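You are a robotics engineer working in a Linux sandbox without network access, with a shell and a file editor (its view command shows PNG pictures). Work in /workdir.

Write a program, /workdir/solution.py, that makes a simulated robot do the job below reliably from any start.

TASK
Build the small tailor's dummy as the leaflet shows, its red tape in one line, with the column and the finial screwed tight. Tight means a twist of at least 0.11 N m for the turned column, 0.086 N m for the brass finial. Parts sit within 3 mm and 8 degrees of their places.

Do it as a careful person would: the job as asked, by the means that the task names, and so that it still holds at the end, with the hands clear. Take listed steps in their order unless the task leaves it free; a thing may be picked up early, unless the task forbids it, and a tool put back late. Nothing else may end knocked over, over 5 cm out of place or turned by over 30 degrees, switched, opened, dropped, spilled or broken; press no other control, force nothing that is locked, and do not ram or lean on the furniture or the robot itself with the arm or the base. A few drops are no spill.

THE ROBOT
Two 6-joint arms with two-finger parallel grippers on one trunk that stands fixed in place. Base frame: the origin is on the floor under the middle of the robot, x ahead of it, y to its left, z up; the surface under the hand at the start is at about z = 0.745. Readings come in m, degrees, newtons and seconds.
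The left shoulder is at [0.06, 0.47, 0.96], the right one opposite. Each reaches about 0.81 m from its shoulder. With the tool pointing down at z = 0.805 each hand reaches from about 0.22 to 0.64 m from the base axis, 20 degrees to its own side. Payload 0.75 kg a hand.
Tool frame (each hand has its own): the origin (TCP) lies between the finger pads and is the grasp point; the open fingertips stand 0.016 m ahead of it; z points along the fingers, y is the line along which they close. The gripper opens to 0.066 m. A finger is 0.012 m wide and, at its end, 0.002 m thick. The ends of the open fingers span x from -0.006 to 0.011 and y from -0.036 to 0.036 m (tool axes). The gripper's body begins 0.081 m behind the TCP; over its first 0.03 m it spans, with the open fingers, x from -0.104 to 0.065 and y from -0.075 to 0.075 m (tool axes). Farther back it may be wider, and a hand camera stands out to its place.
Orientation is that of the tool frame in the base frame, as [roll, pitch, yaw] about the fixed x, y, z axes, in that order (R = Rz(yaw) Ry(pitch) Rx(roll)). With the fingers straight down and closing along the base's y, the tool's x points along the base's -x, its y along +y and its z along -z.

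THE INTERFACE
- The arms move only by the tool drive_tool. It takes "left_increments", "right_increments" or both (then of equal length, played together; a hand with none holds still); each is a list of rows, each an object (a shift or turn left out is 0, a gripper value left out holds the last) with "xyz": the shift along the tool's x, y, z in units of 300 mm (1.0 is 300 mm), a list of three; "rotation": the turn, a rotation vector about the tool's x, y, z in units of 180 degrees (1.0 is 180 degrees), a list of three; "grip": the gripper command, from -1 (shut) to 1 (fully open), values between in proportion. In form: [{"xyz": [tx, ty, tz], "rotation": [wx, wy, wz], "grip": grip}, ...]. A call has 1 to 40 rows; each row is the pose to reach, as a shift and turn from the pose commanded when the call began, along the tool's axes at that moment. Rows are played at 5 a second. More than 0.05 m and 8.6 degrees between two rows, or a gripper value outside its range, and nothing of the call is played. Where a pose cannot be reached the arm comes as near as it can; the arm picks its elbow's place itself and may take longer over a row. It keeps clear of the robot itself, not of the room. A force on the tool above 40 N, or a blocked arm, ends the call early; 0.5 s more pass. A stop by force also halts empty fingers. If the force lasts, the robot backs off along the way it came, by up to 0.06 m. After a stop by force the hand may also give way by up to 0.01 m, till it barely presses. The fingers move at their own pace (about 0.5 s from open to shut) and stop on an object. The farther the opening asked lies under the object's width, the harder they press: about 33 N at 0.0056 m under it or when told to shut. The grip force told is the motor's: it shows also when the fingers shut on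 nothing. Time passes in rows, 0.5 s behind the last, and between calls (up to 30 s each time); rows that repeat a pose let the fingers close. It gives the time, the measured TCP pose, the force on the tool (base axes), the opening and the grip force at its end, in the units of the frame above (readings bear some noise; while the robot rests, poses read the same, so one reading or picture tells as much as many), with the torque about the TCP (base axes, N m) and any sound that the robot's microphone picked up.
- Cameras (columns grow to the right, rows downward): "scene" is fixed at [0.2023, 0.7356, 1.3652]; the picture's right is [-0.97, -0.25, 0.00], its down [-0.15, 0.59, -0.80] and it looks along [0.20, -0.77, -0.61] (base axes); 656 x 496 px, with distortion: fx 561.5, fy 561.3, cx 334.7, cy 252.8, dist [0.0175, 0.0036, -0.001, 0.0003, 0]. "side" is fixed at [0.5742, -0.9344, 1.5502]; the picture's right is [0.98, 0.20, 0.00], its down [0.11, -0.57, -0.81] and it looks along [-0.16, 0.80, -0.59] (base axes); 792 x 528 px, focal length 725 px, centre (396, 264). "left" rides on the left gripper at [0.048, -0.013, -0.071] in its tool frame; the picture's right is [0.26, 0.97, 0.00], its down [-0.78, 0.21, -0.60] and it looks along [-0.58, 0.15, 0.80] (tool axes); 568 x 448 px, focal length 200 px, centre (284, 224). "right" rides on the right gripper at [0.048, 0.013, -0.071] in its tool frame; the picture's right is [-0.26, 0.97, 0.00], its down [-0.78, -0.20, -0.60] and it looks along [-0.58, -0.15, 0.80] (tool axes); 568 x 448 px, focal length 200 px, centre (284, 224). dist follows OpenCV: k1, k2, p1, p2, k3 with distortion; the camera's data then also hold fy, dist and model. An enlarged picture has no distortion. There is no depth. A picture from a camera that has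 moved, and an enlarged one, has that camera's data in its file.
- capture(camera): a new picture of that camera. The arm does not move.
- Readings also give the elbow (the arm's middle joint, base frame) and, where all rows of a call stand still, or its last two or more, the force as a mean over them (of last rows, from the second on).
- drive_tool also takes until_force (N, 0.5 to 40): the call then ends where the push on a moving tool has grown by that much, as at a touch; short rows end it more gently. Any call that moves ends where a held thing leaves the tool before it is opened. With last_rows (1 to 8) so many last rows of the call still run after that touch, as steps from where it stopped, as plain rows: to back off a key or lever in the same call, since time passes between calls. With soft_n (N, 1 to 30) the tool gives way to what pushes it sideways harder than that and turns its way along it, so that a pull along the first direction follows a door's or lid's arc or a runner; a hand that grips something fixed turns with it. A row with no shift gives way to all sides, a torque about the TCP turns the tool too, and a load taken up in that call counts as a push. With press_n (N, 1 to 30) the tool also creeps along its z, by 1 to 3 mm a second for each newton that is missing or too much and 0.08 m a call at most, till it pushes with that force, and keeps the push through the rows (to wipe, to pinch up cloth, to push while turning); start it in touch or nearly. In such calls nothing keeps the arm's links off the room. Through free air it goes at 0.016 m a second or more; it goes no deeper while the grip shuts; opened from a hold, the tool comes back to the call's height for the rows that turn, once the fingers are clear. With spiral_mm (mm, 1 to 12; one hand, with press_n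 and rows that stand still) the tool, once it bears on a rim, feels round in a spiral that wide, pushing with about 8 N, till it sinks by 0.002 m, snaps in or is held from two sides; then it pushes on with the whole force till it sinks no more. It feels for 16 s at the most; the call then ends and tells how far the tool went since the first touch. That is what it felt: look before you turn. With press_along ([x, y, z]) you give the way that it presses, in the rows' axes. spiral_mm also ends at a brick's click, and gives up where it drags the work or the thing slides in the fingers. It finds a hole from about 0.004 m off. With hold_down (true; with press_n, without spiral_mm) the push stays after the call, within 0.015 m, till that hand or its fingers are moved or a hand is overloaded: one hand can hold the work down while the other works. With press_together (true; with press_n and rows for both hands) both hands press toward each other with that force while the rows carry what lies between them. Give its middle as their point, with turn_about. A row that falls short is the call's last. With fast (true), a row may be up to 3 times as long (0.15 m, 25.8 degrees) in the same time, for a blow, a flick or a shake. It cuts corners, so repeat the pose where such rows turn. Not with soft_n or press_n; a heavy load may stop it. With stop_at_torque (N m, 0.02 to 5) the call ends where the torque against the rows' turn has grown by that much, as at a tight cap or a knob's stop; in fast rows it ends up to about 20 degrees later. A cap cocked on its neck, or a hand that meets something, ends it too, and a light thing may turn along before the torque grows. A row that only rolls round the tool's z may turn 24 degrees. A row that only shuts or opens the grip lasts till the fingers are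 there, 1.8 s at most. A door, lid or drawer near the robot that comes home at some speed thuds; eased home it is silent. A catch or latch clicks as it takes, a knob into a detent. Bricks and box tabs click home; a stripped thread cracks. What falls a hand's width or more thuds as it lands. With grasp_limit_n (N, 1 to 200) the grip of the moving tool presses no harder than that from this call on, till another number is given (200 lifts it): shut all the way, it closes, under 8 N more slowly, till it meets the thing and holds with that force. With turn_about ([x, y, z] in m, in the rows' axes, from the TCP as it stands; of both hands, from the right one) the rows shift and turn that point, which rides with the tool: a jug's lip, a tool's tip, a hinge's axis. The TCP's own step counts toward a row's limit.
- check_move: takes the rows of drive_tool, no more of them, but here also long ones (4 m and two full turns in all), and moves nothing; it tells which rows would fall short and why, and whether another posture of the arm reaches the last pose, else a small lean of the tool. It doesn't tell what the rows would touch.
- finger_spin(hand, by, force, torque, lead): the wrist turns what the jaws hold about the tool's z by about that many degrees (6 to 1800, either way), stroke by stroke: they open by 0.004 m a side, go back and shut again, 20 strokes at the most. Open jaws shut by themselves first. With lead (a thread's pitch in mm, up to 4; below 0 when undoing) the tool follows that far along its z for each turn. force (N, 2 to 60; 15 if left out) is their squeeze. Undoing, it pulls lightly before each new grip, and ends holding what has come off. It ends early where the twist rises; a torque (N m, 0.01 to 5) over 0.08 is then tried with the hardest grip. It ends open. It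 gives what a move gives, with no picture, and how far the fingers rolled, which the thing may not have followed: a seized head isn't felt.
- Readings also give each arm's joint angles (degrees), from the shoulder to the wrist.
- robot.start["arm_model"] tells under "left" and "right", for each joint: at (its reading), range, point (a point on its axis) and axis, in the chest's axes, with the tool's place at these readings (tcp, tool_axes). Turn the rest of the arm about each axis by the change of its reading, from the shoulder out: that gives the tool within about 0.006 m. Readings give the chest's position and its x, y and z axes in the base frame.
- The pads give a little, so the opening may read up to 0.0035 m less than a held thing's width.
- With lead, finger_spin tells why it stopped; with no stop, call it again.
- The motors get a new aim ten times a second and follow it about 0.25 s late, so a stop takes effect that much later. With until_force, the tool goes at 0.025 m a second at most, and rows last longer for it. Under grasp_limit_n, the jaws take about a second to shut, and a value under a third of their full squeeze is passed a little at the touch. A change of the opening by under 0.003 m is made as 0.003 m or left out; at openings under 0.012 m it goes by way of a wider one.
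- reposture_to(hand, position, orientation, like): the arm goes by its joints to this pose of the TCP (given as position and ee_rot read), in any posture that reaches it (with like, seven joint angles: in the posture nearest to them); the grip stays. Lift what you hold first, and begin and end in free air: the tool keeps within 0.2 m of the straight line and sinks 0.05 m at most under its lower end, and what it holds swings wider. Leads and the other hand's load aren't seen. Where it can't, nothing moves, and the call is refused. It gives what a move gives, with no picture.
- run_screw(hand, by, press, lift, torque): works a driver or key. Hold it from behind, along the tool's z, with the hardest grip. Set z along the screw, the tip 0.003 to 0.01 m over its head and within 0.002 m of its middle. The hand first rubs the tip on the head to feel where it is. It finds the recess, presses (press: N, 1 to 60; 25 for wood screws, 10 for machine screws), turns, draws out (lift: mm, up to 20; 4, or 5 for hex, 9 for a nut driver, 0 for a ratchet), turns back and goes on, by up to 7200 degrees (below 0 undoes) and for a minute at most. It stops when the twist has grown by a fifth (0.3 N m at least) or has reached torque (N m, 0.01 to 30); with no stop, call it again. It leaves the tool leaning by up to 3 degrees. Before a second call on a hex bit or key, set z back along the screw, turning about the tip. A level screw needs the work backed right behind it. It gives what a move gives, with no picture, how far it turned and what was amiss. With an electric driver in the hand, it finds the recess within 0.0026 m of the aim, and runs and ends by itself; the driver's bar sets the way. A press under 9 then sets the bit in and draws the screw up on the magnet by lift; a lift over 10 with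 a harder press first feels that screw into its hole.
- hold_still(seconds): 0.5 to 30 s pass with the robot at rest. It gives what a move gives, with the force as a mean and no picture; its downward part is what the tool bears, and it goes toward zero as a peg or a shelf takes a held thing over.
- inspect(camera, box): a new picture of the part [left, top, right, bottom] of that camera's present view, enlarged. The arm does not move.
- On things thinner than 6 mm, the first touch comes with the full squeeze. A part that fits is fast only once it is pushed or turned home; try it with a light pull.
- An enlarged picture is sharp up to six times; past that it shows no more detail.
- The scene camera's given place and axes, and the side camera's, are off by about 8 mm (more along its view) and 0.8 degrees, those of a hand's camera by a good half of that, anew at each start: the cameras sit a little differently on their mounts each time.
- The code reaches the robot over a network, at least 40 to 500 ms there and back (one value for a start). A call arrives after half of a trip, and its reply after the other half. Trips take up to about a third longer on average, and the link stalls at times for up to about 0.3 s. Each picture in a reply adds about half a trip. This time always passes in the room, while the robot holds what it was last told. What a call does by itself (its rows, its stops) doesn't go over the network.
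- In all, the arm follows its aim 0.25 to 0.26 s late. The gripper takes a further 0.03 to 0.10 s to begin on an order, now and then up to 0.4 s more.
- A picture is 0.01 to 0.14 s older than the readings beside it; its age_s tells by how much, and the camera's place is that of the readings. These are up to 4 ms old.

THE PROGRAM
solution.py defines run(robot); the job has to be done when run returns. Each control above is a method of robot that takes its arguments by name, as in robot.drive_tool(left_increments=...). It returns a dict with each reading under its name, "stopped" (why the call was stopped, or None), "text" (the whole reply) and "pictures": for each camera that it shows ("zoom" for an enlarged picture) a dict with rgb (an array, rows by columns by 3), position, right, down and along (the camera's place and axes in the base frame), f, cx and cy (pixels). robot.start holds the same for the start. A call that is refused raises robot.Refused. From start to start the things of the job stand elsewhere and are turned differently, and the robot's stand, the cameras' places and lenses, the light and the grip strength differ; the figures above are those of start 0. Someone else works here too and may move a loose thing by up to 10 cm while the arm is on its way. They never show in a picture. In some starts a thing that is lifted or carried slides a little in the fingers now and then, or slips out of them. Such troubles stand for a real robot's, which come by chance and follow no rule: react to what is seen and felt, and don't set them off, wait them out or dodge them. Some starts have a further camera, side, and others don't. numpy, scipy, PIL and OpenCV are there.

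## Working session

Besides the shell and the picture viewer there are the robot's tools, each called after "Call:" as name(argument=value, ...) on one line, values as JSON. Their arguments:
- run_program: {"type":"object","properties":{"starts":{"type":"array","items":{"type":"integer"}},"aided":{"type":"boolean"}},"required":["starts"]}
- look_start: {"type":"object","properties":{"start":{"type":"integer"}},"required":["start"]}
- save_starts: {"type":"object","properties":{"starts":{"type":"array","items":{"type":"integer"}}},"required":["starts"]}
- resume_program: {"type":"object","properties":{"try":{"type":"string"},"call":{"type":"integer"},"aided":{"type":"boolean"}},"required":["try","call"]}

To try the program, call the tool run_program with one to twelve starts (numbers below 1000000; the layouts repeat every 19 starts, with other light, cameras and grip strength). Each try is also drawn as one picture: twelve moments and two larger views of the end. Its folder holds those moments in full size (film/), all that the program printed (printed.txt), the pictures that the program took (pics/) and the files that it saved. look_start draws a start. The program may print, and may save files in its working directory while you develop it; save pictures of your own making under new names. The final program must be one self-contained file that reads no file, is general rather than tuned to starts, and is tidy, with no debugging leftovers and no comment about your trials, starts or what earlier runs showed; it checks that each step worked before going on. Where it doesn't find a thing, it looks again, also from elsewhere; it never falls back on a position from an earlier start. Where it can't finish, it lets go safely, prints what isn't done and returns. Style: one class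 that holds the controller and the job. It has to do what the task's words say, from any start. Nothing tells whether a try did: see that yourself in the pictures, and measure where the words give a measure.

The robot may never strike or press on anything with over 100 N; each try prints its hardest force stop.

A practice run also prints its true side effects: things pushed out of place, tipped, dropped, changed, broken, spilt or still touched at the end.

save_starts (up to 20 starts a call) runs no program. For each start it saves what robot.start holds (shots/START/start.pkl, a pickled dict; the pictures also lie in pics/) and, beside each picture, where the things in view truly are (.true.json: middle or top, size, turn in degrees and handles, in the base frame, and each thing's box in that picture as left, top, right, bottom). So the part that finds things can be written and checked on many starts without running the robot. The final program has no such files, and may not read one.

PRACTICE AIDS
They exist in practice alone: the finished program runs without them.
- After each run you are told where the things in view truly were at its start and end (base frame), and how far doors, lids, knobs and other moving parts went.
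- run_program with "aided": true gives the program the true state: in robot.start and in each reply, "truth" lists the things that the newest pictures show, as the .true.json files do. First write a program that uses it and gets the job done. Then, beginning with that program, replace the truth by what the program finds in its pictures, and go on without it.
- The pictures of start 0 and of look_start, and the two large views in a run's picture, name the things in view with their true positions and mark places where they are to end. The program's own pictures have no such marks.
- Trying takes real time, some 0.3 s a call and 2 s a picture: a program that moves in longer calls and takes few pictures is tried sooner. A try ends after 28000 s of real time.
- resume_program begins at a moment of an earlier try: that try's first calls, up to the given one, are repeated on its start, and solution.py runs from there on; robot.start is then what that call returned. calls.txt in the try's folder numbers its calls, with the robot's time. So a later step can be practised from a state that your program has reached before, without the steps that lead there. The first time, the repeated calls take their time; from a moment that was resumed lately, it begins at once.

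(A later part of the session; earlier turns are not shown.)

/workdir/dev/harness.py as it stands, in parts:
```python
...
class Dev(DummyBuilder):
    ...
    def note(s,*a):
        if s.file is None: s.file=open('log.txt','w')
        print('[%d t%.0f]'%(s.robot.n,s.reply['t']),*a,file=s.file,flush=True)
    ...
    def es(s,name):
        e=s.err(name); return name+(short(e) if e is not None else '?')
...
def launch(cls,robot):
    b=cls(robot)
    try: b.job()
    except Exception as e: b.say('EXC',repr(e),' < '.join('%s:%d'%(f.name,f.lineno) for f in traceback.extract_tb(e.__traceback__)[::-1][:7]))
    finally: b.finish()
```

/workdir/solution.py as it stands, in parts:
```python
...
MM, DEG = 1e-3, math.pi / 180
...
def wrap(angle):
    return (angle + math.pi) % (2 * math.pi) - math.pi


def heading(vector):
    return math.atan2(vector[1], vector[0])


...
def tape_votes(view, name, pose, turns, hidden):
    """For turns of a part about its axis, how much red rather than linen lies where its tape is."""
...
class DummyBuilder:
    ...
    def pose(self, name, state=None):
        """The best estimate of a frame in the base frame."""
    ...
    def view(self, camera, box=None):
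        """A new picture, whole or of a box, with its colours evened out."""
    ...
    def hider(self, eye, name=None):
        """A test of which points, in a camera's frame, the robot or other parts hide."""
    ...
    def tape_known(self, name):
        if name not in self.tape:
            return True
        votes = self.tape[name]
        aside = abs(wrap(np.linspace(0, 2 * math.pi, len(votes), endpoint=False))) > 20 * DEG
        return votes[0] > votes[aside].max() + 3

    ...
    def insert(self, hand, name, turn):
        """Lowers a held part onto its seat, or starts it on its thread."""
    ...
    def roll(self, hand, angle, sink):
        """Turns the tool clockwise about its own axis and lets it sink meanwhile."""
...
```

Call:
run_program(starts=[212,213,214,215,216,217,218,219,220,221,222,223])

```text
start 212: the program ran to its end; ended at 1399 s after 1126 calls; force stops 0; side effects: none; picture: runs/050_start212/film.png
truly, at the start (base frame, m): dummy foot middle [0.306, 0.234, 0.76], turned 102.0 degrees; brass collar middle [0.51, 0.273, 0.75], turned -149.0 degrees; hip block middle [0.556, 0.145, 0.772], turned 2.0 degrees; waist block middle [0.501, 0.402, 0.77], turned 151.0 degrees; chest block middle [0.344, -0.105, 0.768], turned -87.0 degrees; shoulder block middle [0.516, 0.553, 0.771], turned -69.0 degrees; neck block middle [0.541, -0.017, 0.764], turned 177.0 degrees; neck disc middle [0.366, 0.108, 0.75], turned 4.0 degrees; turned column middle [0.473, 0.044, 0.761], turned 18.0 degrees; brass finial middle [0.414, 0.482, 0.759], turned 141.0 degrees; leaflet middle [0.732, 0.203, 0.878], turned -86.0 degrees
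truly, at the end (base frame, m): dummy foot middle [0.306, 0.234, 0.76], turned 102.0 degrees; brass collar middle [0.306, 0.234, 0.827], turned -175.0 degrees; hip block middle [0.306, 0.234, 0.86], turned -112.0 degrees; waist block middle [0.306, 0.235, 0.902], turned -112.0 degrees; chest block middle [0.303, 0.236, 0.941], turned -112.0 degrees; shoulder block middle [0.304, 0.236, 0.981], turned -112.0 degrees; neck block middle [0.306, 0.236, 1.016], turned -113.0 degrees; neck disc middle [0.307, 0.235, 1.024], turned 24.0 degrees; turned column middle [0.306, 0.234, 0.808], turned -134.0 degrees; brass finial middle [0.306, 0.236, 1.044], turned -36.0 degrees; new rubber middle [0.394, -0.74, 0.765], turned -90.0 degrees; wooden rest middle [0.394, -0.74, 0.753], turned -90.0 degrees; clamp bar middle [0.49, -0.74, 0.751], turned -87.0 degrees
Trouble with 7 parts fitted: the neck is not where it was.
The dummy is built.

start 213: the program ran to its end; ended at 1320 s after 1199 calls; force stops 0; side effects: none; picture: runs/050_start213/film.png
truly, at the start (base frame, m): dummy foot middle [0.56, 0.078, 0.76], turned -143.0 degrees; brass collar middle [0.314, 0.168, 0.75], turned 79.0 degrees; hip block middle [0.575, -0.285, 0.772], turned -174.0 degrees; waist block middle [0.446, 0.512, 0.77], turned -21.0 degrees; chest block middle [0.411, -0.221, 0.768], turned -109.0 degrees; shoulder block middle [0.62, 0.362, 0.771], turned 104.0 degrees; neck block middle [0.294, -0.032, 0.764], turned 93.0 degrees; neck disc middle [0.485, 0.317, 0.75], turned -144.0 degrees; turned column middle [0.527, -0.097, 0.761], turned -112.0 degrees; brass finial middle [0.436, 0.066, 0.759], turned 92.0 degrees
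truly, at the end (base frame, m): dummy foot middle [0.403, 0.176, 0.76], turned -142.0 degrees; brass collar middle [0.403, 0.177, 0.827], turned 86.0 degrees; hip block middle [0.405, 0.176, 0.86], turned -122.0 degrees; waist block middle [0.404, 0.176, 0.902], turned -122.0 degrees; chest block middle [0.402, 0.178, 0.941], turned -122.0 degrees; shoulder block middle [0.402, 0.177, 0.981], turned -123.0 degrees; neck block middle [0.404, 0.176, 1.016], turned -124.0 degrees; neck disc middle [0.405, 0.176, 1.024], turned -159.0 degrees; turned column middle [0.403, 0.176, 0.808], turned 60.0 degrees; brass finial middle [0.404, 0.176, 1.044], turned 49.0 degrees; new rubber middle [0.444, -0.84, 0.765], turned -90.0 degrees; wooden rest middle [0.444, -0.84, 0.753], turned -90.0 degrees
The dummy is built.

start 214: the program ran to its end; ended at 1699 s after 1100 calls; force stops 0; side effects: none; picture: runs/050_start214/film.png
truly, at the start (base frame, m): dummy foot middle [0.351, 0.115, 0.76], turned 154.0 degrees; brass collar middle [0.508, 0.094, 0.75], turned -78.0 degrees; hip block middle [0.371, -0.263, 0.772], turned 115.0 degrees; waist block middle [0.447, 0.267, 0.77], turned 178.0 degrees; chest block middle [0.311, -0.079, 0.768], turned -13.0 degrees; shoulder block middle [0.412, 0.411, 0.771], turned -42.0 degrees; neck block middle [0.506, 0.331, 0.764], turned 135.0 degrees; neck disc middle [0.486, 0.536, 0.75], turned -16.0 degrees; turned column middle [0.335, 0.303, 0.761], turned -144.0 degrees; brass finial middle [0.313, 0.389, 0.759], turned -142.0 degrees
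truly, at the end (base frame, m): dummy foot middle [0.35, 0.119, 0.76], turned 153.0 degrees; brass collar middle [0.35, 0.118, 0.827], turned -55.0 degrees; hip block middle [0.352, 0.118, 0.86], turned -117.0 degrees; waist block middle [0.352, 0.119, 0.902], turned -117.0 degrees; chest block middle [0.349, 0.12, 0.941], turned -117.0 degrees; shoulder block middle [0.35, 0.12, 0.981], turned -117.0 degrees; neck block middle [0.352, 0.119, 1.016], turned -119.0 degrees; neck disc middle [0.351, 0.119, 1.024], turned 130.0 degrees; turned column middle [0.35, 0.119, 0.808], turned -23.0 degrees; brass finial middle [0.352, 0.119, 1.044], turned -174.0 degrees; new rubber middle [0.344, -0.79, 0.765], turned -90.0 degrees; wooden rest middle [0.344, -0.79, 0.753], turned -90.0 degrees; clamp bar middle [0.44, -0.79, 0.751], turned -87.0 degrees
Trouble with 2 parts fitted: the left arm was stopped: stopped in row 7 (left hand): the held thing left the tool; the commanded pose is now the measured one.
Trouble with 4 parts fitted: the left arm was stopped: stopped in row 6 (left hand): the held thing left the tool; the commanded pose is now the measured one.
The dummy is built.

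start 215: the program ran to its end; ended at 1491 s after 1102 calls; force stops 0; side effects: none; picture: runs/050_start215/film.png
truly, at the start (base frame, m): dummy foot middle [0.44, 0.057, 0.76], turned -117.0 degrees; brass collar middle [0.473, 0.329, 0.75], turned 122.0 degrees; hip block middle [0.498, -0.106, 0.772], turned 72.0 degrees; waist block middle [0.375, 0.399, 0.77], turned -130.0 degrees; chest block middle [0.387, -0.164, 0.768], turned 95.0 degrees; shoulder block middle [0.482, 0.221, 0.771], turned 153.0 degrees; neck block middle [0.324, -0.31, 0.764], turned 88.0 degrees; neck disc middle [0.312, 0.264, 0.75], turned -50.0 degrees; turned column middle [0.298, -0.09, 0.761], turned -110.0 degrees; brass finial middle [0.274, 0.169, 0.759], turned -54.0 degrees
truly, at the end (base frame, m): dummy foot middle [0.363, 0.149, 0.76], turned -116.0 degrees; brass collar middle [0.363, 0.149, 0.827], turned 113.0 degrees; hip block middle [0.364, 0.149, 0.86], turned -119.0 degrees; waist block middle [0.364, 0.149, 0.902], turned -119.0 degrees; chest block middle [0.361, 0.151, 0.941], turned -119.0 degrees; shoulder block middle [0.362, 0.151, 0.981], turned -119.0 degrees; neck block middle [0.364, 0.15, 1.016], turned -121.0 degrees; neck disc middle [0.365, 0.15, 1.024], turned -168.0 degrees; turned column middle [0.363, 0.149, 0.808], turned 59.0 degrees; brass finial middle [0.364, 0.15, 1.044], turned 148.0 degrees; new rubber middle [0.344, -0.84, 0.765], turned -90.0 degrees; wooden rest middle [0.344, -0.84, 0.753], turned -90.0 degrees; clamp bar middle [0.44, -0.84, 0.751], turned -87.0 degrees
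The dummy is built.

start 216: the program ran to its end; ended at 1615 s after 1201 calls; force stops 0; side effects: none; picture: runs/050_start216/film.png
truly, at the start (base frame, m): dummy foot middle [0.493, 0.039, 0.76], turned 11.0 degrees; brass collar middle [0.369, 0.24, 0.75], turned 155.0 degrees; hip block middle [0.383, -0.145, 0.772], turned -21.0 degrees; waist block middle [0.338, 0.402, 0.77], turned 16.0 degrees; chest block middle [0.533, -0.106, 0.768], turned 105.0 degrees; shoulder block middle [0.443, 0.331, 0.771], turned 89.0 degrees; neck block middle [0.307, 0.101, 0.764], turned 94.0 degrees; neck disc middle [0.436, 0.524, 0.75], turned 93.0 degrees; turned column middle [0.494, 0.224, 0.761], turned 141.0 degrees; brass finial middle [0.197, 0.505, 0.759], turned -102.0 degrees; leaflet middle [0.696, 0.171, 0.878], turned -90.0 degrees
truly, at the end (base frame, m): dummy foot middle [0.388, 0.168, 0.76], turned -13.0 degrees; brass collar middle [0.388, 0.168, 0.827], turned 157.0 degrees; hip block middle [0.389, 0.167, 0.86], turned -120.0 degrees; waist block middle [0.389, 0.168, 0.902], turned -120.0 degrees; chest block middle [0.386, 0.17, 0.941], turned -120.0 degrees; shoulder block middle [0.387, 0.17, 0.981], turned -120.0 degrees; neck block middle [0.388, 0.169, 1.016], turned -122.0 degrees; neck disc middle [0.389, 0.169, 1.024], turned 89.0 degrees; turned column middle [0.388, 0.168, 0.808], turned -69.0 degrees; brass finial middle [0.388, 0.169, 1.044], turned -81.0 degrees; new rubber middle [0.344, -0.74, 0.765], turned -90.0 degrees; wooden rest middle [0.344, -0.74, 0.753], turned -90.0 degrees; clamp bar middle [0.44, -0.74, 0.751], turned -87.0 degrees
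Trouble with 7 parts fitted: the left arm was stopped: stopped in row 8 (left hand): the held thing left the tool; the commanded pose is now the measured one.
The dummy is built.

start 217: the program ran to its end; ended at 1154 s after 1035 calls; force stops 0; side effects: none; picture: runs/050_start217/film.png
truly, at the start (base frame, m): dummy foot middle [0.263, 0.228, 0.76], turned -91.0 degrees; brass collar middle [0.258, 0.376, 0.75], turned -76.0 degrees; hip block middle [0.435, -0.03, 0.772], turned -85.0 degrees; waist block middle [0.535, 0.39, 0.77], turned -83.0 degrees; chest block middle [0.24, 0.059, 0.768], turned 19.0 degrees; shoulder block middle [0.414, 0.454, 0.771], turned -20.0 degrees; neck block middle [0.456, 0.253, 0.764], turned 88.0 degrees; neck disc middle [0.217, 0.481, 0.75], turned 134.0 degrees; turned column middle [0.524, 0.152, 0.761], turned -125.0 degrees; brass finial middle [0.442, 0.377, 0.759], turned -29.0 degrees; leaflet middle [0.704, 0.132, 0.878], turned -84.0 degrees
truly, at the end (base frame, m): dummy foot middle [0.263, 0.228, 0.76], turned -91.0 degrees; brass collar middle [0.263, 0.228, 0.827], turned -47.0 degrees; hip block middle [0.263, 0.228, 0.86], turned -108.0 degrees; waist block middle [0.263, 0.228, 0.902], turned -109.0 degrees; chest block middle [0.26, 0.229, 0.941], turned -109.0 degrees; shoulder block middle [0.261, 0.229, 0.981], turned -110.0 degrees; neck block middle [0.263, 0.229, 1.016], turned -111.0 degrees; neck disc middle [0.263, 0.229, 1.024], turned 136.0 degrees; turned column middle [0.263, 0.228, 0.808], turned -108.0 degrees; brass finial middle [0.263, 0.229, 1.044], turned -125.0 degrees; new rubber middle [0.344, -0.74, 0.765], turned -90.0 degrees; wooden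 rest middle [0.344, -0.74, 0.753], turned -90.0 degrees; clamp bar middle [0.44, -0.74, 0.751], turned -87.0 degrees
The dummy is built.

start 218: the program ran to its end; ended at 1891 s after 1279 calls; force stops 0; side effects: none; picture: runs/050_start218/film.png
truly, at the start (base frame, m): dummy foot middle [0.386, 0.219, 0.76], turned -81.0 degrees; brass collar middle [0.292, 0.401, 0.75], turned 96.0 degrees; hip block middle [0.387, -0.113, 0.772], turned 115.0 degrees; waist block middle [0.542, 0.546, 0.77], turned -22.0 degrees; chest block middle [0.491, 0.041, 0.768], turned -120.0 degrees; shoulder block middle [0.398, 0.375, 0.771], turned -37.0 degrees; neck block middle [0.532, 0.153, 0.764], turned 89.0 degrees; neck disc middle [0.491, 0.375, 0.75], turned 43.0 degrees; turned column middle [0.229, 0.208, 0.761], turned -137.0 degrees; brass finial middle [0.491, 0.307, 0.759], turned 83.0 degrees; leaflet middle [0.692, 0.239, 0.878], turned -92.0 degrees
truly, at the end (base frame, m): dummy foot middle [0.385, 0.22, 0.76], turned -82.0 degrees; brass collar middle [0.385, 0.219, 0.827], turned 120.0 degrees; hip block middle [0.386, 0.219, 0.86], turned -117.0 degrees; waist block middle [0.386, 0.219, 0.902], turned -117.0 degrees; chest block middle [0.383, 0.22, 0.941], turned -117.0 degrees; shoulder block middle [0.384, 0.22, 0.981], turned -117.0 degrees; neck block middle [0.386, 0.219, 1.016], turned -118.0 degrees; neck disc middle [0.386, 0.219, 1.024], turned -64.0 degrees; turned column middle [0.385, 0.22, 0.808], turned -174.0 degrees; brass finial middle [0.386, 0.219, 1.044], turned -90.0 degrees; new rubber middle [0.344, -0.74, 0.765], turned -90.0 degrees; wooden rest middle [0.344, -0.74, 0.753], turned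 -90.0 degrees; clamp bar middle [0.44, -0.74, 0.751], turned -87.0 degrees
Trouble with 1 parts fitted: the column is not where it was.
The dummy is built.

start 219: the program ran to its end; ended at 1505 s after 1230 calls; force stops 0; side effects: none; picture: runs/050_start219/film.png
truly, at the start (base frame, m): dummy foot middle [0.511, 0.056, 0.76], turned 11.0 degrees; brass collar middle [0.376, 0.251, 0.75], turned 44.0 degrees; hip block middle [0.341, -0.006, 0.772], turned 137.0 degrees; waist block middle [0.574, 0.346, 0.77], turned -78.0 degrees; chest block middle [0.517, -0.165, 0.768], turned 142.0 degrees; shoulder block middle [0.491, 0.511, 0.771], turned 143.0 degrees; neck block middle [0.476, 0.346, 0.764], turned -160.0 degrees; neck disc middle [0.378, 0.548, 0.75], turned 138.0 degrees; turned column middle [0.301, 0.157, 0.761], turned -91.0 degrees; brass finial middle [0.397, 0.166, 0.759], turned 46.0 degrees
truly, at the end (base frame, m): dummy foot middle [0.397, 0.182, 0.76], turned 13.0 degrees; brass collar middle [0.397, 0.182, 0.827], turned 61.0 degrees; hip block middle [0.398, 0.182, 0.86], turned -119.0 degrees; waist block middle [0.398, 0.182, 0.902], turned -119.0 degrees; chest block middle [0.395, 0.183, 0.941], turned -119.0 degrees; shoulder block middle [0.396, 0.183, 0.981], turned -119.0 degrees; neck block middle [0.398, 0.182, 1.016], turned -121.0 degrees; neck disc middle [0.398, 0.182, 1.024], turned 141.0 degrees; turned column middle [0.397, 0.182, 0.808], turned -160.0 degrees; brass finial middle [0.398, 0.182, 1.044], turned -107.0 degrees; new rubber middle [0.394, -0.84, 0.765], turned -90.0 degrees; wooden rest middle [0.394, -0.84, 0.753], turned -90.0 degrees; clamp bar middle [0.49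, -0.84, 0.751], turned -87.0 degrees
Trouble with 1 parts fitted: the right arm was stopped: stopped in row 16 (right hand): the held thing left the tool; the commanded pose is now the measured one.
Trouble with 2 parts fitted: the left arm was stopped: stopped in row 11 (left hand): the held thing left the tool; the commanded pose is now the measured one.
The dummy is built.

start 220: the program ran to its end; ended at 1427 s after 1142 calls; force stops 0; side effects: none; picture: runs/050_start220/film.png
truly, at the start (base frame, m): dummy foot middle [0.449, 0.313, 0.76], turned -11.0 degrees; brass collar middle [0.35, 0.643, 0.75], turned 94.0 degrees; hip block middle [0.387, 0.112, 0.772], turned -105.0 degrees; waist block middle [0.268, 0.522, 0.77], turned 134.0 degrees; chest block middle [0.369, -0.112, 0.768], turned -131.0 degrees; shoulder block middle [0.478, 0.511, 0.771], turned 58.0 degrees; neck block middle [0.474, 0.009, 0.764], turned -90.0 degrees; neck disc middle [0.481, 0.167, 0.75], turned -52.0 degrees; turned column middle [0.579, 0.275, 0.761], turned 71.0 degrees; brass finial middle [0.457, 0.094, 0.759], turned 2.0 degrees; leaflet middle [0.745, 0.219, 0.878], turned -90.0 degrees
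truly, at the end (base frame, m): dummy foot middle [0.342, 0.225, 0.76], turned -1.0 degrees; brass collar middle [0.342, 0.225, 0.827], turned 25.0 degrees; hip block middle [0.343, 0.225, 0.86], turned -114.0 degrees; waist block middle [0.343, 0.225, 0.902], turned -114.0 degrees; chest block middle [0.34, 0.226, 0.941], turned -114.0 degrees; shoulder block middle [0.34, 0.226, 0.981], turned -114.0 degrees; neck block middle [0.342, 0.225, 1.016], turned -116.0 degrees; neck disc middle [0.342, 0.225, 1.024], turned 145.0 degrees; turned column middle [0.342, 0.225, 0.808], turned -83.0 degrees; brass finial middle [0.342, 0.225, 1.044], turned -84.0 degrees; new rubber middle [0.394, -0.74, 0.765], turned -90.0 degrees; wooden rest middle [0.394, -0.74, 0.753], turned -90.0 degrees; clamp bar middle [0.49, -0.74, 0.751], turned -87.0 degrees
The dummy is built.

start 221: the program ran to its end; ended at 1409 s after 1361 calls; force stops 0; side effects: none; picture: runs/050_start221/film.png
truly, at the start (base frame, m): dummy foot middle [0.319, 0.247, 0.76], turned -106.0 degrees; brass collar middle [0.495, 0.303, 0.75], turned 95.0 degrees; hip block middle [0.456, -0.157, 0.772], turned -112.0 degrees; waist block middle [0.378, 0.522, 0.77], turned -73.0 degrees; chest block middle [0.331, -0.056, 0.768], turned 51.0 degrees; shoulder block middle [0.522, 0.443, 0.771], turned 24.0 degrees; neck block middle [0.353, 0.046, 0.764], turned -107.0 degrees; neck disc middle [0.473, 0.165, 0.75], turned -118.0 degrees; turned column middle [0.473, 0.071, 0.761], turned 117.0 degrees; brass finial middle [0.585, 0.213, 0.759], turned 63.0 degrees; leaflet middle [0.749, 0.175, 0.878], turned -95.0 degrees
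truly, at the end (base frame, m): dummy foot middle [0.319, 0.247, 0.76], turned -106.0 degrees; brass collar middle [0.319, 0.247, 0.827], turned 117.0 degrees; hip block middle [0.32, 0.247, 0.86], turned -109.0 degrees; waist block middle [0.32, 0.247, 0.902], turned -109.0 degrees; chest block middle [0.316, 0.248, 0.941], turned -108.0 degrees; shoulder block middle [0.317, 0.248, 0.981], turned -108.0 degrees; neck block middle [0.319, 0.247, 1.016], turned 73.0 degrees; neck disc middle [0.473, 0.165, 0.75], turned -118.0 degrees; turned column middle [0.319, 0.247, 0.808], turned -127.0 degrees; brass finial middle [0.585, 0.213, 0.759], turned 63.0 degrees; new rubber middle [0.394, -0.74, 0.765], turned -90.0 degrees; wooden rest middle [0.394, -0.74, 0.753], turned -90.0 degrees; clamp bar middle [0.49, -0.74, 0.751], turned -87.0 degrees
Trouble with 1 parts fitted: the column is not where it was.
Trouble with 1 parts fitted: the column is not where it was.
Trouble with 3 parts fitted: the left arm was stopped: stopped in row 7 (left hand): the held thing left the tool; the commanded pose is now the measured one.
Trouble with 3 parts fitted: the left arm was stopped: stopped in row 6 (left hand): the held thing left the tool; the commanded pose is now the measured one.
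Trouble with 6 parts fitted: the shoulder is not where it was.
Trouble with 6 parts fitted: the left arm was stopped: stopped in row 19 (left hand): the held thing left the tool; the commanded pose is now the measured one.
Trouble with 7 parts fitted: the neck does not sit right.
Trouble with 7 parts fitted: the neck did not stay on.
Trouble with 7 parts fitted: no hand can fit the neck from where it is.
Trouble with 7 parts fitted: the neck did not stay on.
Trouble with 7 parts fitted: no hand can fit the neck from where it is.
Trouble with 7 parts fitted: the neck did not stay on.
Trouble with 7 parts fitted: no hand can fit the neck from where it is.
Trouble with 7 parts fitted: the neck did not stay on.
Trouble with 7 parts fitted: no hand can fit the neck from where it is.
Trouble with 7 parts fitted: the neck did not stay on.
Trouble with 7 parts fitted: no hand can fit the neck from where it is.
Trouble with 7 parts fitted: the neck did not stay on.
Not fitted right: neck, disc, finial.

start 222: the program ran to its end; ended at 1670 s after 1109 calls; force stops 0; side effects: none; picture: runs/050_start222/film.png
truly, at the start (base frame, m): dummy foot middle [0.319, 0.199, 0.76], turned 172.0 degrees; brass collar middle [0.548, 0.264, 0.75], turned 91.0 degrees; hip block middle [0.543, -0.155, 0.772], turned 133.0 degrees; waist block middle [0.403, 0.512, 0.77], turned 58.0 degrees; chest block middle [0.36, 0.037, 0.768], turned -175.0 degrees; shoulder block middle [0.305, 0.386, 0.771], turned -40.0 degrees; neck block middle [0.332, -0.101, 0.764], turned 39.0 degrees; neck disc middle [0.493, 0.163, 0.75], turned -159.0 degrees; turned column middle [0.556, -0.025, 0.761], turned 10.0 degrees; brass finial middle [0.517, 0.448, 0.759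], turned -163.0 degrees; leaflet middle [0.703, 0.292, 0.878], turned -89.0 degrees
truly, at the end (base frame, m): dummy foot middle [0.319, 0.199, 0.76], turned 172.0 degrees; brass collar middle [0.32, 0.198, 0.827], turned 80.0 degrees; hip block middle [0.321, 0.198, 0.86], turned -114.0 degrees; waist block middle [0.321, 0.198, 0.902], turned -114.0 degrees; chest block middle [0.318, 0.2, 0.941], turned -114.0 degrees; shoulder block middle [0.319, 0.2, 0.981], turned -114.0 degrees; neck block middle [0.321, 0.199, 1.016], turned -115.0 degrees; neck disc middle [0.321, 0.199, 1.024], turned 152.0 degrees; turned column middle [0.319, 0.199, 0.808], turned -103.0 degrees; brass finial middle [0.321, 0.199, 1.044], turned 58.0 degrees; new rubber middle [0.344, -0.69, 0.765], turned -90.0 degrees; wooden rest middle [0.344, -0.69, 0.753], turned -90.0 degrees; clamp bar middle [0.44, -0.69, 0.751], turned -87.0 degrees; leaflet middle [0.703, 0.292, 0.878], turned -89.0 degrees
Trouble with 5 parts fitted: the chest is not where it was.
The dummy is built.

start 223: the program ran to its end; ended at 1421 s after 1161 calls; force stops 0; side effects: none; picture: runs/050_start223/film.png
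truly, at the start (base frame, m): dummy foot middle [0.476, -0.073, 0.76], turned 65.0 degrees; brass collar middle [0.548, 0.392, 0.75], turned -133.0 degrees; hip block middle [0.452, -0.307, 0.772], turned -92.0 degrees; waist block middle [0.546, 0.264, 0.77], turned 2.0 degrees; chest block middle [0.29, -0.243, 0.768], turned -4.0 degrees; shoulder block middle [0.377, 0.235, 0.771], turned -52.0 degrees; neck block middle [0.589, 0.115, 0.764], turned -51.0 degrees; neck disc middle [0.393, 0.07, 0.75], turned 158.0 degrees; turned column middle [0.285, 0.03, 0.761], turned -90.0 degrees; brass finial middle [0.517, 0.185, 0.759], turned 33.0 degrees; leaflet middle [0.753, 0.161, 0.878], turned -95.0 degrees
truly, at the end (base frame, m): dummy foot middle [0.343, 0.124, 0.76], turned 77.0 degrees; brass collar middle [0.343, 0.124, 0.827], turned -167.0 degrees; hip block middle [0.344, 0.124, 0.86], turned -121.0 degrees; waist block middle [0.344, 0.125, 0.902], turned -121.0 degrees; chest block middle [0.34, 0.127, 0.941], turned -121.0 degrees; shoulder block middle [0.341, 0.127, 0.981], turned -121.0 degrees; neck block middle [0.343, 0.126, 1.016], turned -122.0 degrees; neck disc middle [0.342, 0.127, 1.024], turned 6.0 degrees; turned column middle [0.343, 0.124, 0.808], turned 55.0 degrees; brass finial middle [0.343, 0.126, 1.044], turned -47.0 degrees; new rubber middle [0.394, -0.84, 0.765], turned -90.0 degrees; wooden rest middle [0.394, -0.84, 0.753], turned -90.0 degrees
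The dummy is built.
```

View /workdir/runs/050_start221/film.png

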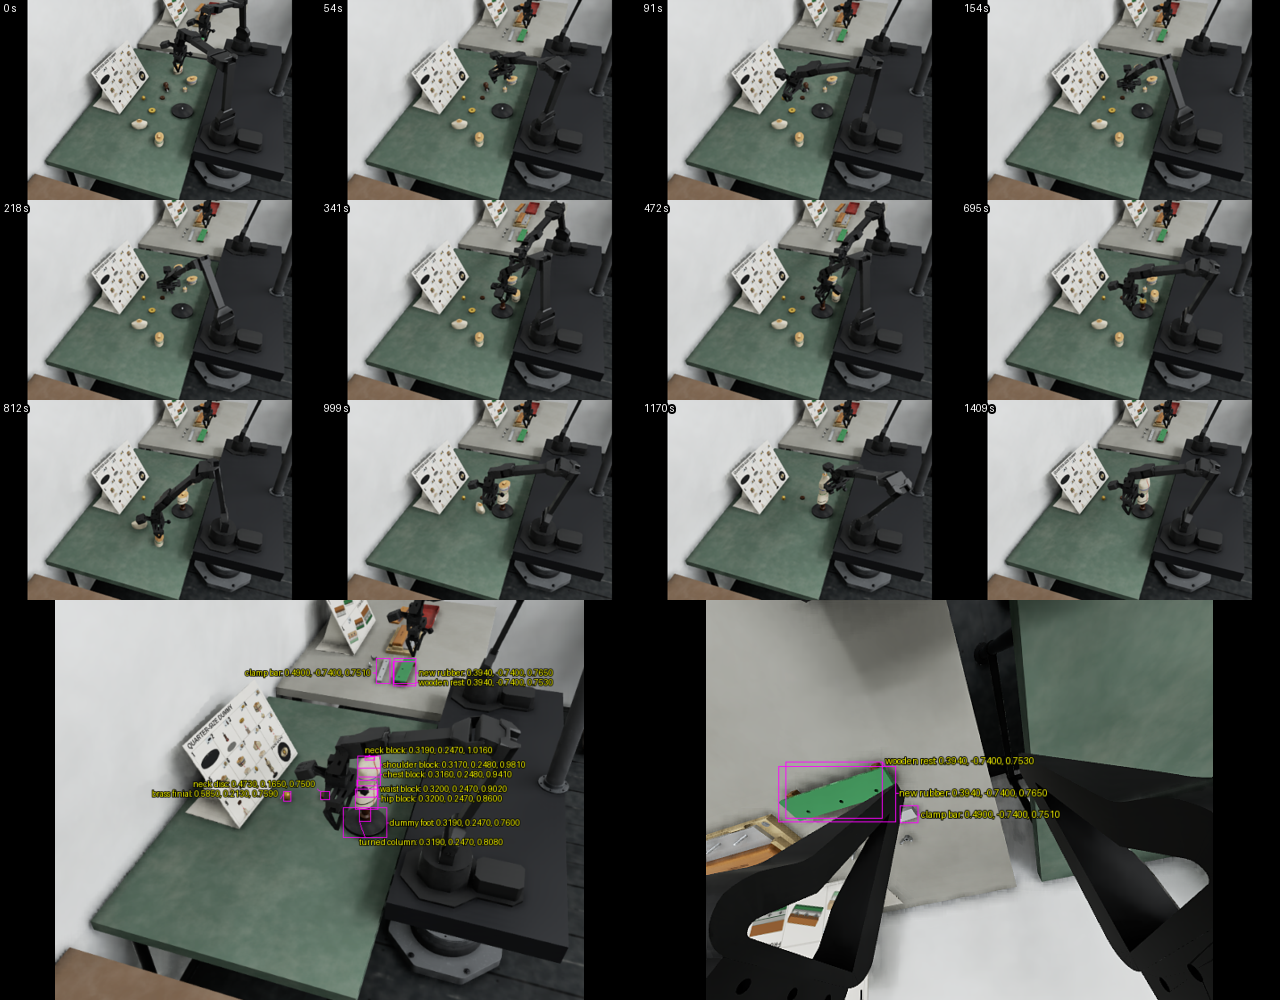

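```bash
cd /workdir && cp solution.py dev/final_050.py && rm -rf dev/src_050 && cp -r src dev/src_050 && ls runs/050_start221 && ls runs/050_start221/pics | wc -l && ls runs/050_start221/pics | sed -n '1,6p;$p' && awk '$2>930 {printf "%s:%s:%s ", $1,int($2),substr($4,1,3)}' runs/050_start221/calls.txt | fold -w 220 | head -30
```

```text
calls.txt
film
film.png
pics
printed.txt
solution.py
1690
000_left.json
000_left.png
000_right.json
000_right.png
000_scene.json
000_scene.png
999_zoom.png
793:930:dri 794:933:dri 795:935:dri 796:936:dri 797:937:rep 798:942:dri 799:943:dri 800:943:ins 801:944:ins 802:944:ins 803:946:dri 804:946:ins 805:946:ins 806:947:ins 807:947:ins 808:947:ins 809:947:ins 810:948:rep 811:
953:dri 812:953:ins 813:954:ins 814:962:ins 815:962:ins 816:962:ins 817:963:ins 818:964:ins 819:965:dri 820:966:rep 821:969:dri 822:970:dri 823:970:ins 824:971:ins 825:971:ins 826:973:dri 827:973:ins 828:973:ins 829:974:
ins 830:976:dri 831:977:dri 832:979:dri 833:979:ins 834:980:ins 835:980:ins 836:982:rep 837:987:dri 838:988:rep 839:991:dri 840:991:ins 841:991:ins 842:998:ins 843:998:ins 844:998:ins 845:1000:ins 846:1001:dri 847:1002:r
ep 848:1005:dri 849:1005:ins 850:1006:ins 851:1006:ins 852:1008:dri 853:1008:ins 854:1009:ins 855:1009:ins 856:1011:dri 857:1013:dri 858:1015:dri 859:1015:ins 860:1015:ins 861:1016:ins 862:1017:rep 863:1022:dri 864:1022:
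rep 865:1025:dri 866:1028:dri 867:1030:dri 868:1031:dri 869:1031:ins 870:1031:ins 871:1032:ins 872:1032:ins 873:1033:ins 874:1033:ins 875:1033:ins 876:1035:dri 877:1035:ins 878:1036:ins 879:1036:ins 880:1036:ins 881:1038
:dri 882:1039:dri 883:1041:dri 884:1043:dri 885:1044:dri 886:1046:dri 887:1046:ins 888:1046:ins 889:1047:ins 890:1047:ins 891:1048:ins 892:1048:ins 893:1049:ins 894:1049:ins 895:1050:rep 896:1053:dri 897:1056:dri 898:105
7:dri 899:1059:dri 900:1060:rep 901:1065:dri 902:1066:dri 903:1066:ins 904:1068:dri 905:1069:ins 906:1071:dri 907:1072:dri 908:1074:dri 909:1074:ins 910:1075:ins 911:1076:rep 912:1083:dri 913:1085:dri 914:1086:rep 915:10
89:dri 916:1092:dri 917:1094:dri 918:1095:dri 919:1095:ins 920:1096:ins 921:1096:ins 922:1096:ins 923:1097:ins 924:1098:ins 925:1098:ins 926:1098:ins 927:1102:dri 928:1102:ins 929:1103:ins 930:1103:ins 931:1104:ins 932:1
105:dri 933:1107:dri 934:1108:dri 935:1109:dri 936:1116:dri 937:1118:dri 938:1119:dri 939:1121:dri 940:1121:ins 941:1122:ins 942:1122:ins 943:1123:ins 944:1123:ins 945:1124:ins 946:1124:ins 947:1124:ins 948:1125:rep 949:
1131:dri 950:1132:rep 951:1135:dri 952:1138:dri 953:1140:dri 954:1140:ins 955:1140:ins 956:1141:ins 957:1141:ins 958:1141:ins 959:1141:ins 960:1141:ins 961:1142:ins 962:1142:ins 963:1145:ins 964:1145:ins 965:1145:ins 966
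:1146:ins 967:1146:ins 968:1146:ins 969:1146:ins 970:1147:ins 971:1149:ins 972:1149:ins 973:1149:ins 974:1149:ins 975:1150:ins 976:1150:ins 977:1150:ins 978:1151:ins 979:1151:ins 980:1151:ins 981:1152:ins 982:1152:ins 98
3:1152:ins 984:1153:ins 985:1153:ins 986:1153:ins 987:1153:ins 988:1156:ins 989:1157:ins 990:1157:ins 991:1157:ins 992:1158:ins 993:1158:ins 994:1158:ins 995:1159:ins 996:1161:ins 997:1161:ins 998:1162:ins 999:1162:ins 1
000:1162:ins 1001:1163:ins 1002:1163:ins 1003:1163:ins 1004:1164:ins 1005:1164:ins 1006:1165:ins 1007:1165:ins 1008:1165:ins 1009:1165:ins 1010:1166:ins 1011:1167:rep 1012:1169:dri 1013:1171:dri 1014:1171:ins 1015:1172:i
ns 1016:1172:ins 1017:1173:ins 1018:1173:ins 1019:1173:ins 1020:1174:ins 1021:1174:ins 1022:1175:ins 1023:1175:ins 1024:1176:rep 1025:1178:dri 1026:1179:dri 1027:1179:ins 1028:1180:ins 1029:1181:ins 1030:1181:ins 1031:11
82:rep 1032:1186:dri 1033:1186:ins 1034:1186:ins 1035:1187:ins 1036:1187:ins 1037:1187:ins 1038:1190:ins 1039:1190:ins 1040:1190:ins 1041:1191:ins 1042:1191:ins 1043:1191:ins 1044:1192:ins 1045:1192:ins 1046:1195:ins 104
7:1195:ins 1048:1195:ins 1049:1195:ins 1050:1196:ins 1051:1196:ins 1052:1196:ins 1053:1197:ins 1054:1198:ins 1055:1199:ins 1056:1199:ins 1057:1200:ins 1058:1200:ins 1059:1201:ins 1060:1202:ins 1061:1202:ins 1062:1202:ins
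 1063:1202:ins 1064:1203:ins 1065:1203:ins 1066:1203:ins 1067:1206:ins 1068:1206:ins 1069:1206:ins 1070:1207:ins 1071:1207:ins 1072:1207:ins 1073:1207:ins 1074:1208:ins 1075:1210:ins 1076:1210:ins 1077:1210:ins 1078:1210
:ins 1079:1211:ins 1080:1211:ins 1081:1211:ins 1082:1212:ins 1083:1213:ins 1084:1214:ins 1085:1214:ins 1086:1214:ins 1087:1215:ins 1088:1216:ins 1089:1216:ins 1090:1217:ins 1091:1217:ins 1092:1217:ins 1093:1218:ins 1094:
1219:rep 1095:1222:dri 1096:1223:dri 1097:1223:ins 1098:1224:ins 1099:1225:ins 1100:1225:ins 1101:1226:ins 1102:1226:ins 1103:1227:ins 1104:1227:ins 1105:1228:rep 1106:1230:dri 1107:1231:dri 1108:1231:ins 1109:1233:ins 1
110:1235:rep 1111:1238:dri 1112:1238:ins 1113:1239:ins 1114:1239:ins 1115:1240:ins 1116:1240:ins 1117:1244:ins 1118:1244:ins 1119:1244:ins 1120:1245:ins 1121:1245:ins 1122:1245:ins 1123:1245:ins 1124:1246:ins 1125:1249:i
ns 1126:1249:ins 1127:1249:ins 1128:1250:ins 1129:1250:ins 1130:1250:ins 1131:1251:ins 1132:1251:ins 1133:1252:ins 1134:1253:ins 1135:1253:ins 1136:1254:ins 1137:1254:ins 1138:1255:ins 1139:1255:ins 1140:1256:ins 1141:12
56:ins 1142:1256:ins 1143:1257:ins 1144:1257:ins 1145:1257:ins 1146:1260:ins 1147:1260:ins 1148:1260:ins 1149:1261:ins 1150:1261:ins 1151:1261:ins 1152:1262:ins 1153:1262:ins 1154:1264:ins 1155:1265:ins 1156:1265:ins 115
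7:1265:ins 1158:1265:ins 1159:1266:ins 1160:1266:ins 1161:1267:ins 1162:1268:ins 1163:1268:ins 1164:1269:ins 1165:1269:ins 1166:1270:ins 1167:1270:ins 1168:1271:ins 1169:1271:ins 1170:1272:ins 1171:1272:ins 1172:1272:ins
 1173:1273:rep 1174:1276:dri 1175:1277:dri 1176:1277:ins 1177:1279:ins 1178:1280:ins 1179:1280:ins 1180:1281:ins 1181:1281:ins 1182:1282:ins 1183:1282:ins 1184:1283:ins 1185:1283:ins 1186:1285:rep 1187:1286:dri 1188:1287
:dri 1189:1287:ins 1190:1289:ins 1191:1290:ins 1192:1290:ins 1193:1291:rep 1194:1294:dri 1195:1294:ins 1196:1295:ins 1197:1295:ins 1198:1295:ins 1199:1296:ins 1200:1300:ins 1201:1300:ins 1202:1300:ins 1203:1300:ins 1204:
1301:ins 1205:1301:ins 1206:1301:ins 1207:1302:ins 1208:1305:ins 1209:1305:ins 1210:1305:ins 1211:1306:ins 1212:1306:ins 1213:1306:ins 1214:1307:ins 1215:1307:ins 1216:1308:ins 1217:1309:ins 1218:1309:ins 1219:1310:ins 1
220:1311:ins 1221:1311:ins 1222:1312:ins 1223:1312:ins 1224:1313:ins 1225:1313:ins 1226:1313:ins 1227:1313:ins 1228:1314:ins 1229:1317:ins 1230:1317:ins 1231:1318:ins 1232:1318:ins 1233:1318:ins 1234:1318:ins 1235:1319:i
ns 1236:1319:ins 1237:1322:ins 1238:1322:ins 1239:1322:ins 1240:1322:ins 1241:1323:ins 1242:1323:ins 1243:1323:ins 1244:1324:ins 1245:1325:ins 1246:1325:ins 1247:1326:ins 1248:1327:ins 1249:1327:ins 1250:1328:ins 1251:13
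28:ins 1252:1329:ins 1253:1329:ins 1254:1329:ins 1255:1330:ins 1256:1331:rep 1257:1333:dri 1258:1334:dri 1259:1335:ins 1260:1336:ins 1261:1337:ins 1262:1337:ins 1263:1338:ins 1264:1339:ins 1265:1339:ins 1266:1340:ins 126
7:1340:ins 1268:1341:ins 1269:1342:rep 1270:1344:dri 1271:1346:dri 1272:1346:ins 1273:1347:ins 1274:1347:ins 1275:1348:ins 1276:1349:rep 1277:1353:dri 1278:1354:ins 1279:1354:ins 1280:1354:ins 1281:1355:ins 1282:1355:ins
```

```bash
cd /workdir && cat > dev/sheet.py <<'E'
import sys,cv2,numpy as np,glob,os
run,out,a,b=sys.argv[1],sys.argv[2],int(sys.argv[3]),int(sys.argv[4]); W=int(sys.argv[5]) if len(sys.argv)>5 else 6
ims=[]
for n in range(a,b+1):
    f=f'runs/{run}/pics/{n:03d}_zoom.png'
    if os.path.exists(f):
        w=1500//W; im=cv2.resize(cv2.imread(f),(w,w*3//4),interpolation=cv2.INTER_AREA); cv2.putText(im,str(n),(3,18),0,.6,(0,255,255),2); ims.append(im)
ims+= [ims[0]*0]*(-len(ims)%W)
cv2.imwrite(out,np.vstack([np.hstack(ims[i:i+W]) for i in range(0,len(ims),W)]))
E
python dev/sheet.py 050_start221 v/s221a.png 893 962 6
```

```text
(no output)
```

View /workdir/v/s221a.png

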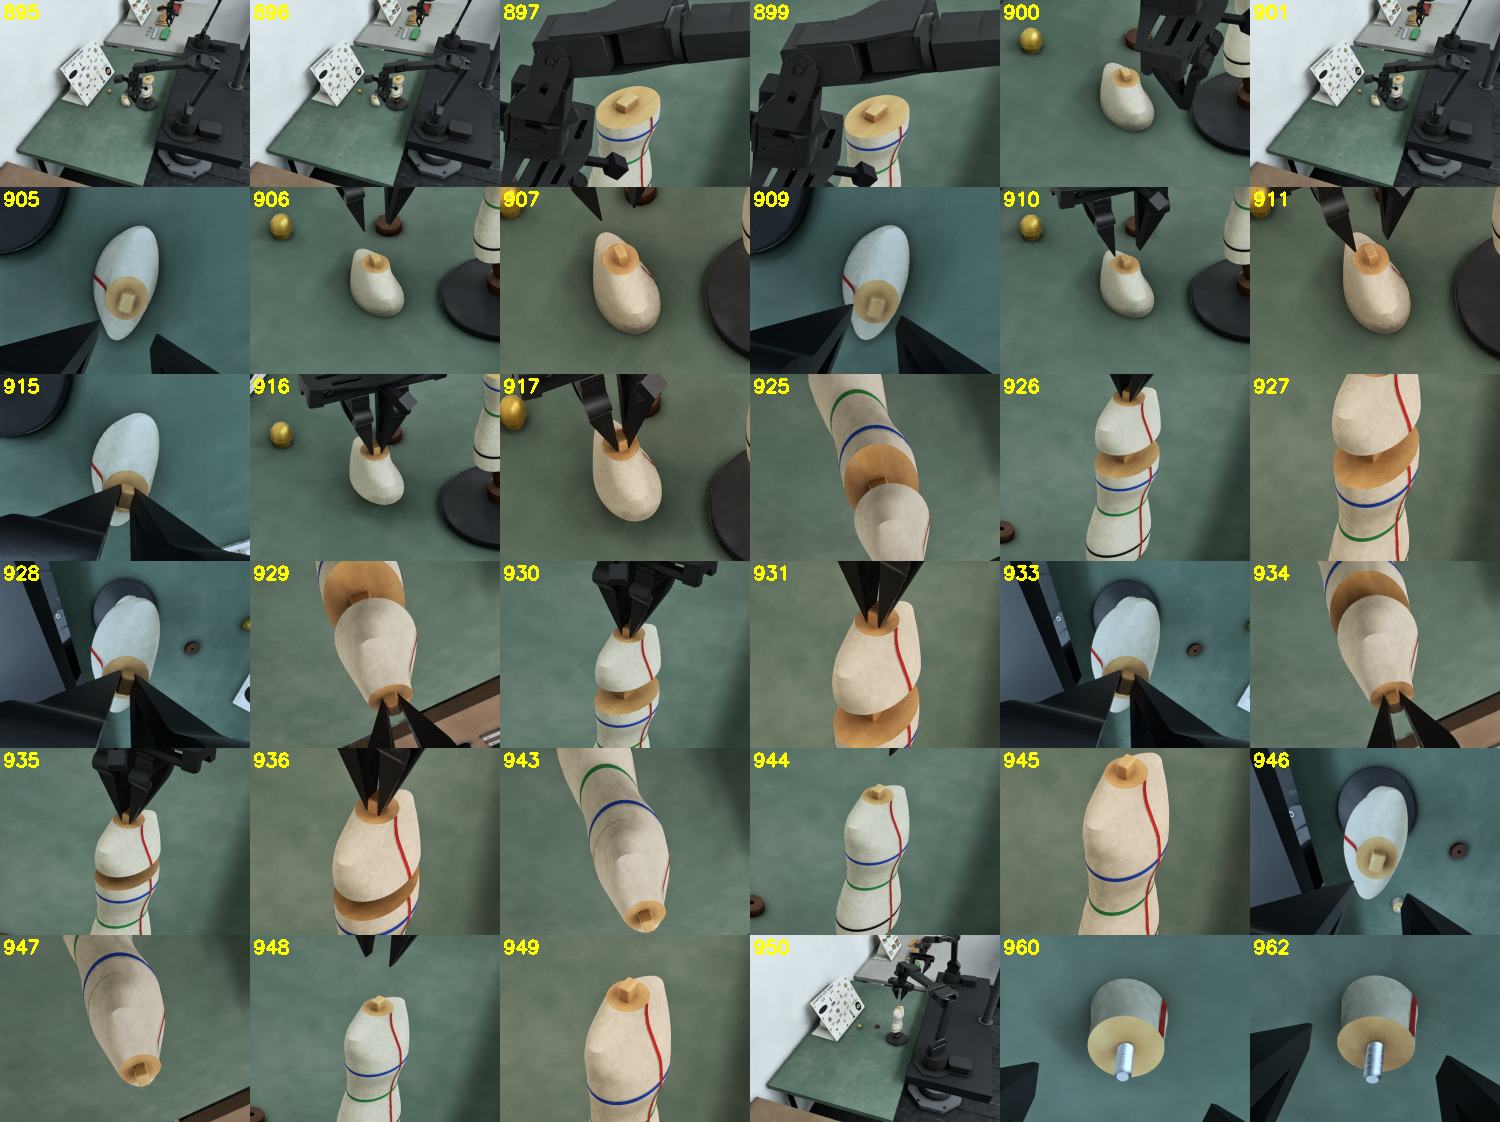

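```bash
cd /workdir && python dev/sheet.py 050_start221 v/s221b.png 960 1012 6
```

```text
(no output)
```

View /workdir/v/s221b.png

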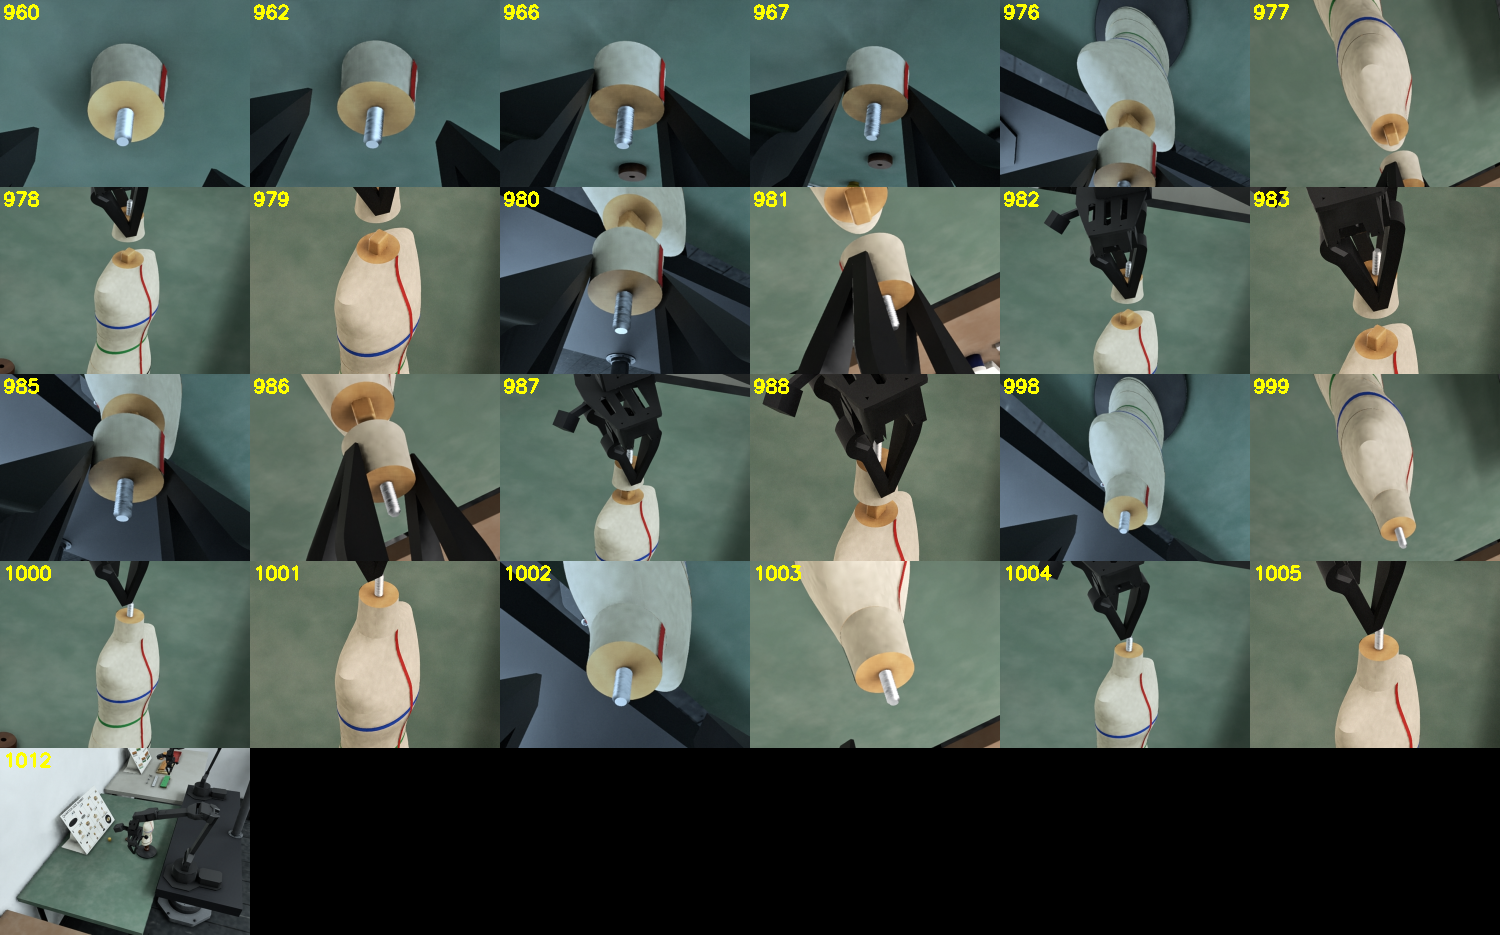

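```bash
cd /workdir && cat > dev/sol_tape.py <<'E'
import sys; sys.path.insert(0,'/workdir/dev')
from harness import *
class Tape(Logged):
    def read_tape(s,view,name,pose):
        before=s.es(name); n=len(s.tape[name]); turns=np.linspace(0,2*math.pi,n,endpoint=False)
        v=tape_votes(view,name,pose,turns,s.hider(view.eye,name)); t=s.robot.truth[name]
        k=int(round(wrap(t['yaw']*DEG-heading(s.pose(name)[:,0]))/(2*math.pi/n)))%n
        super().read_tape(view,name,pose)
        if name=='neck':
            s.note('TAPE',view.camera,before,'->',s.es(name),s.tape_known(name),'new',' '.join('%.0f'%x for x in np.roll(v,-k)[::2]))
            k=int(round(wrap(t['yaw']*DEG-heading(s.pose(name)[:,0]))/(2*math.pi/n)))%n
            s.note('TAPE     sum',' '.join('%.0f'%x for x in np.roll(s.tape[name],-k)[::2]))
    def add(s,n):
        if n=='column': raise RuntimeError('enough')
def run(robot): launch(Tape,robot)
E
cp dev/sol_tape.py solution.py
```

```text
(no output)
```

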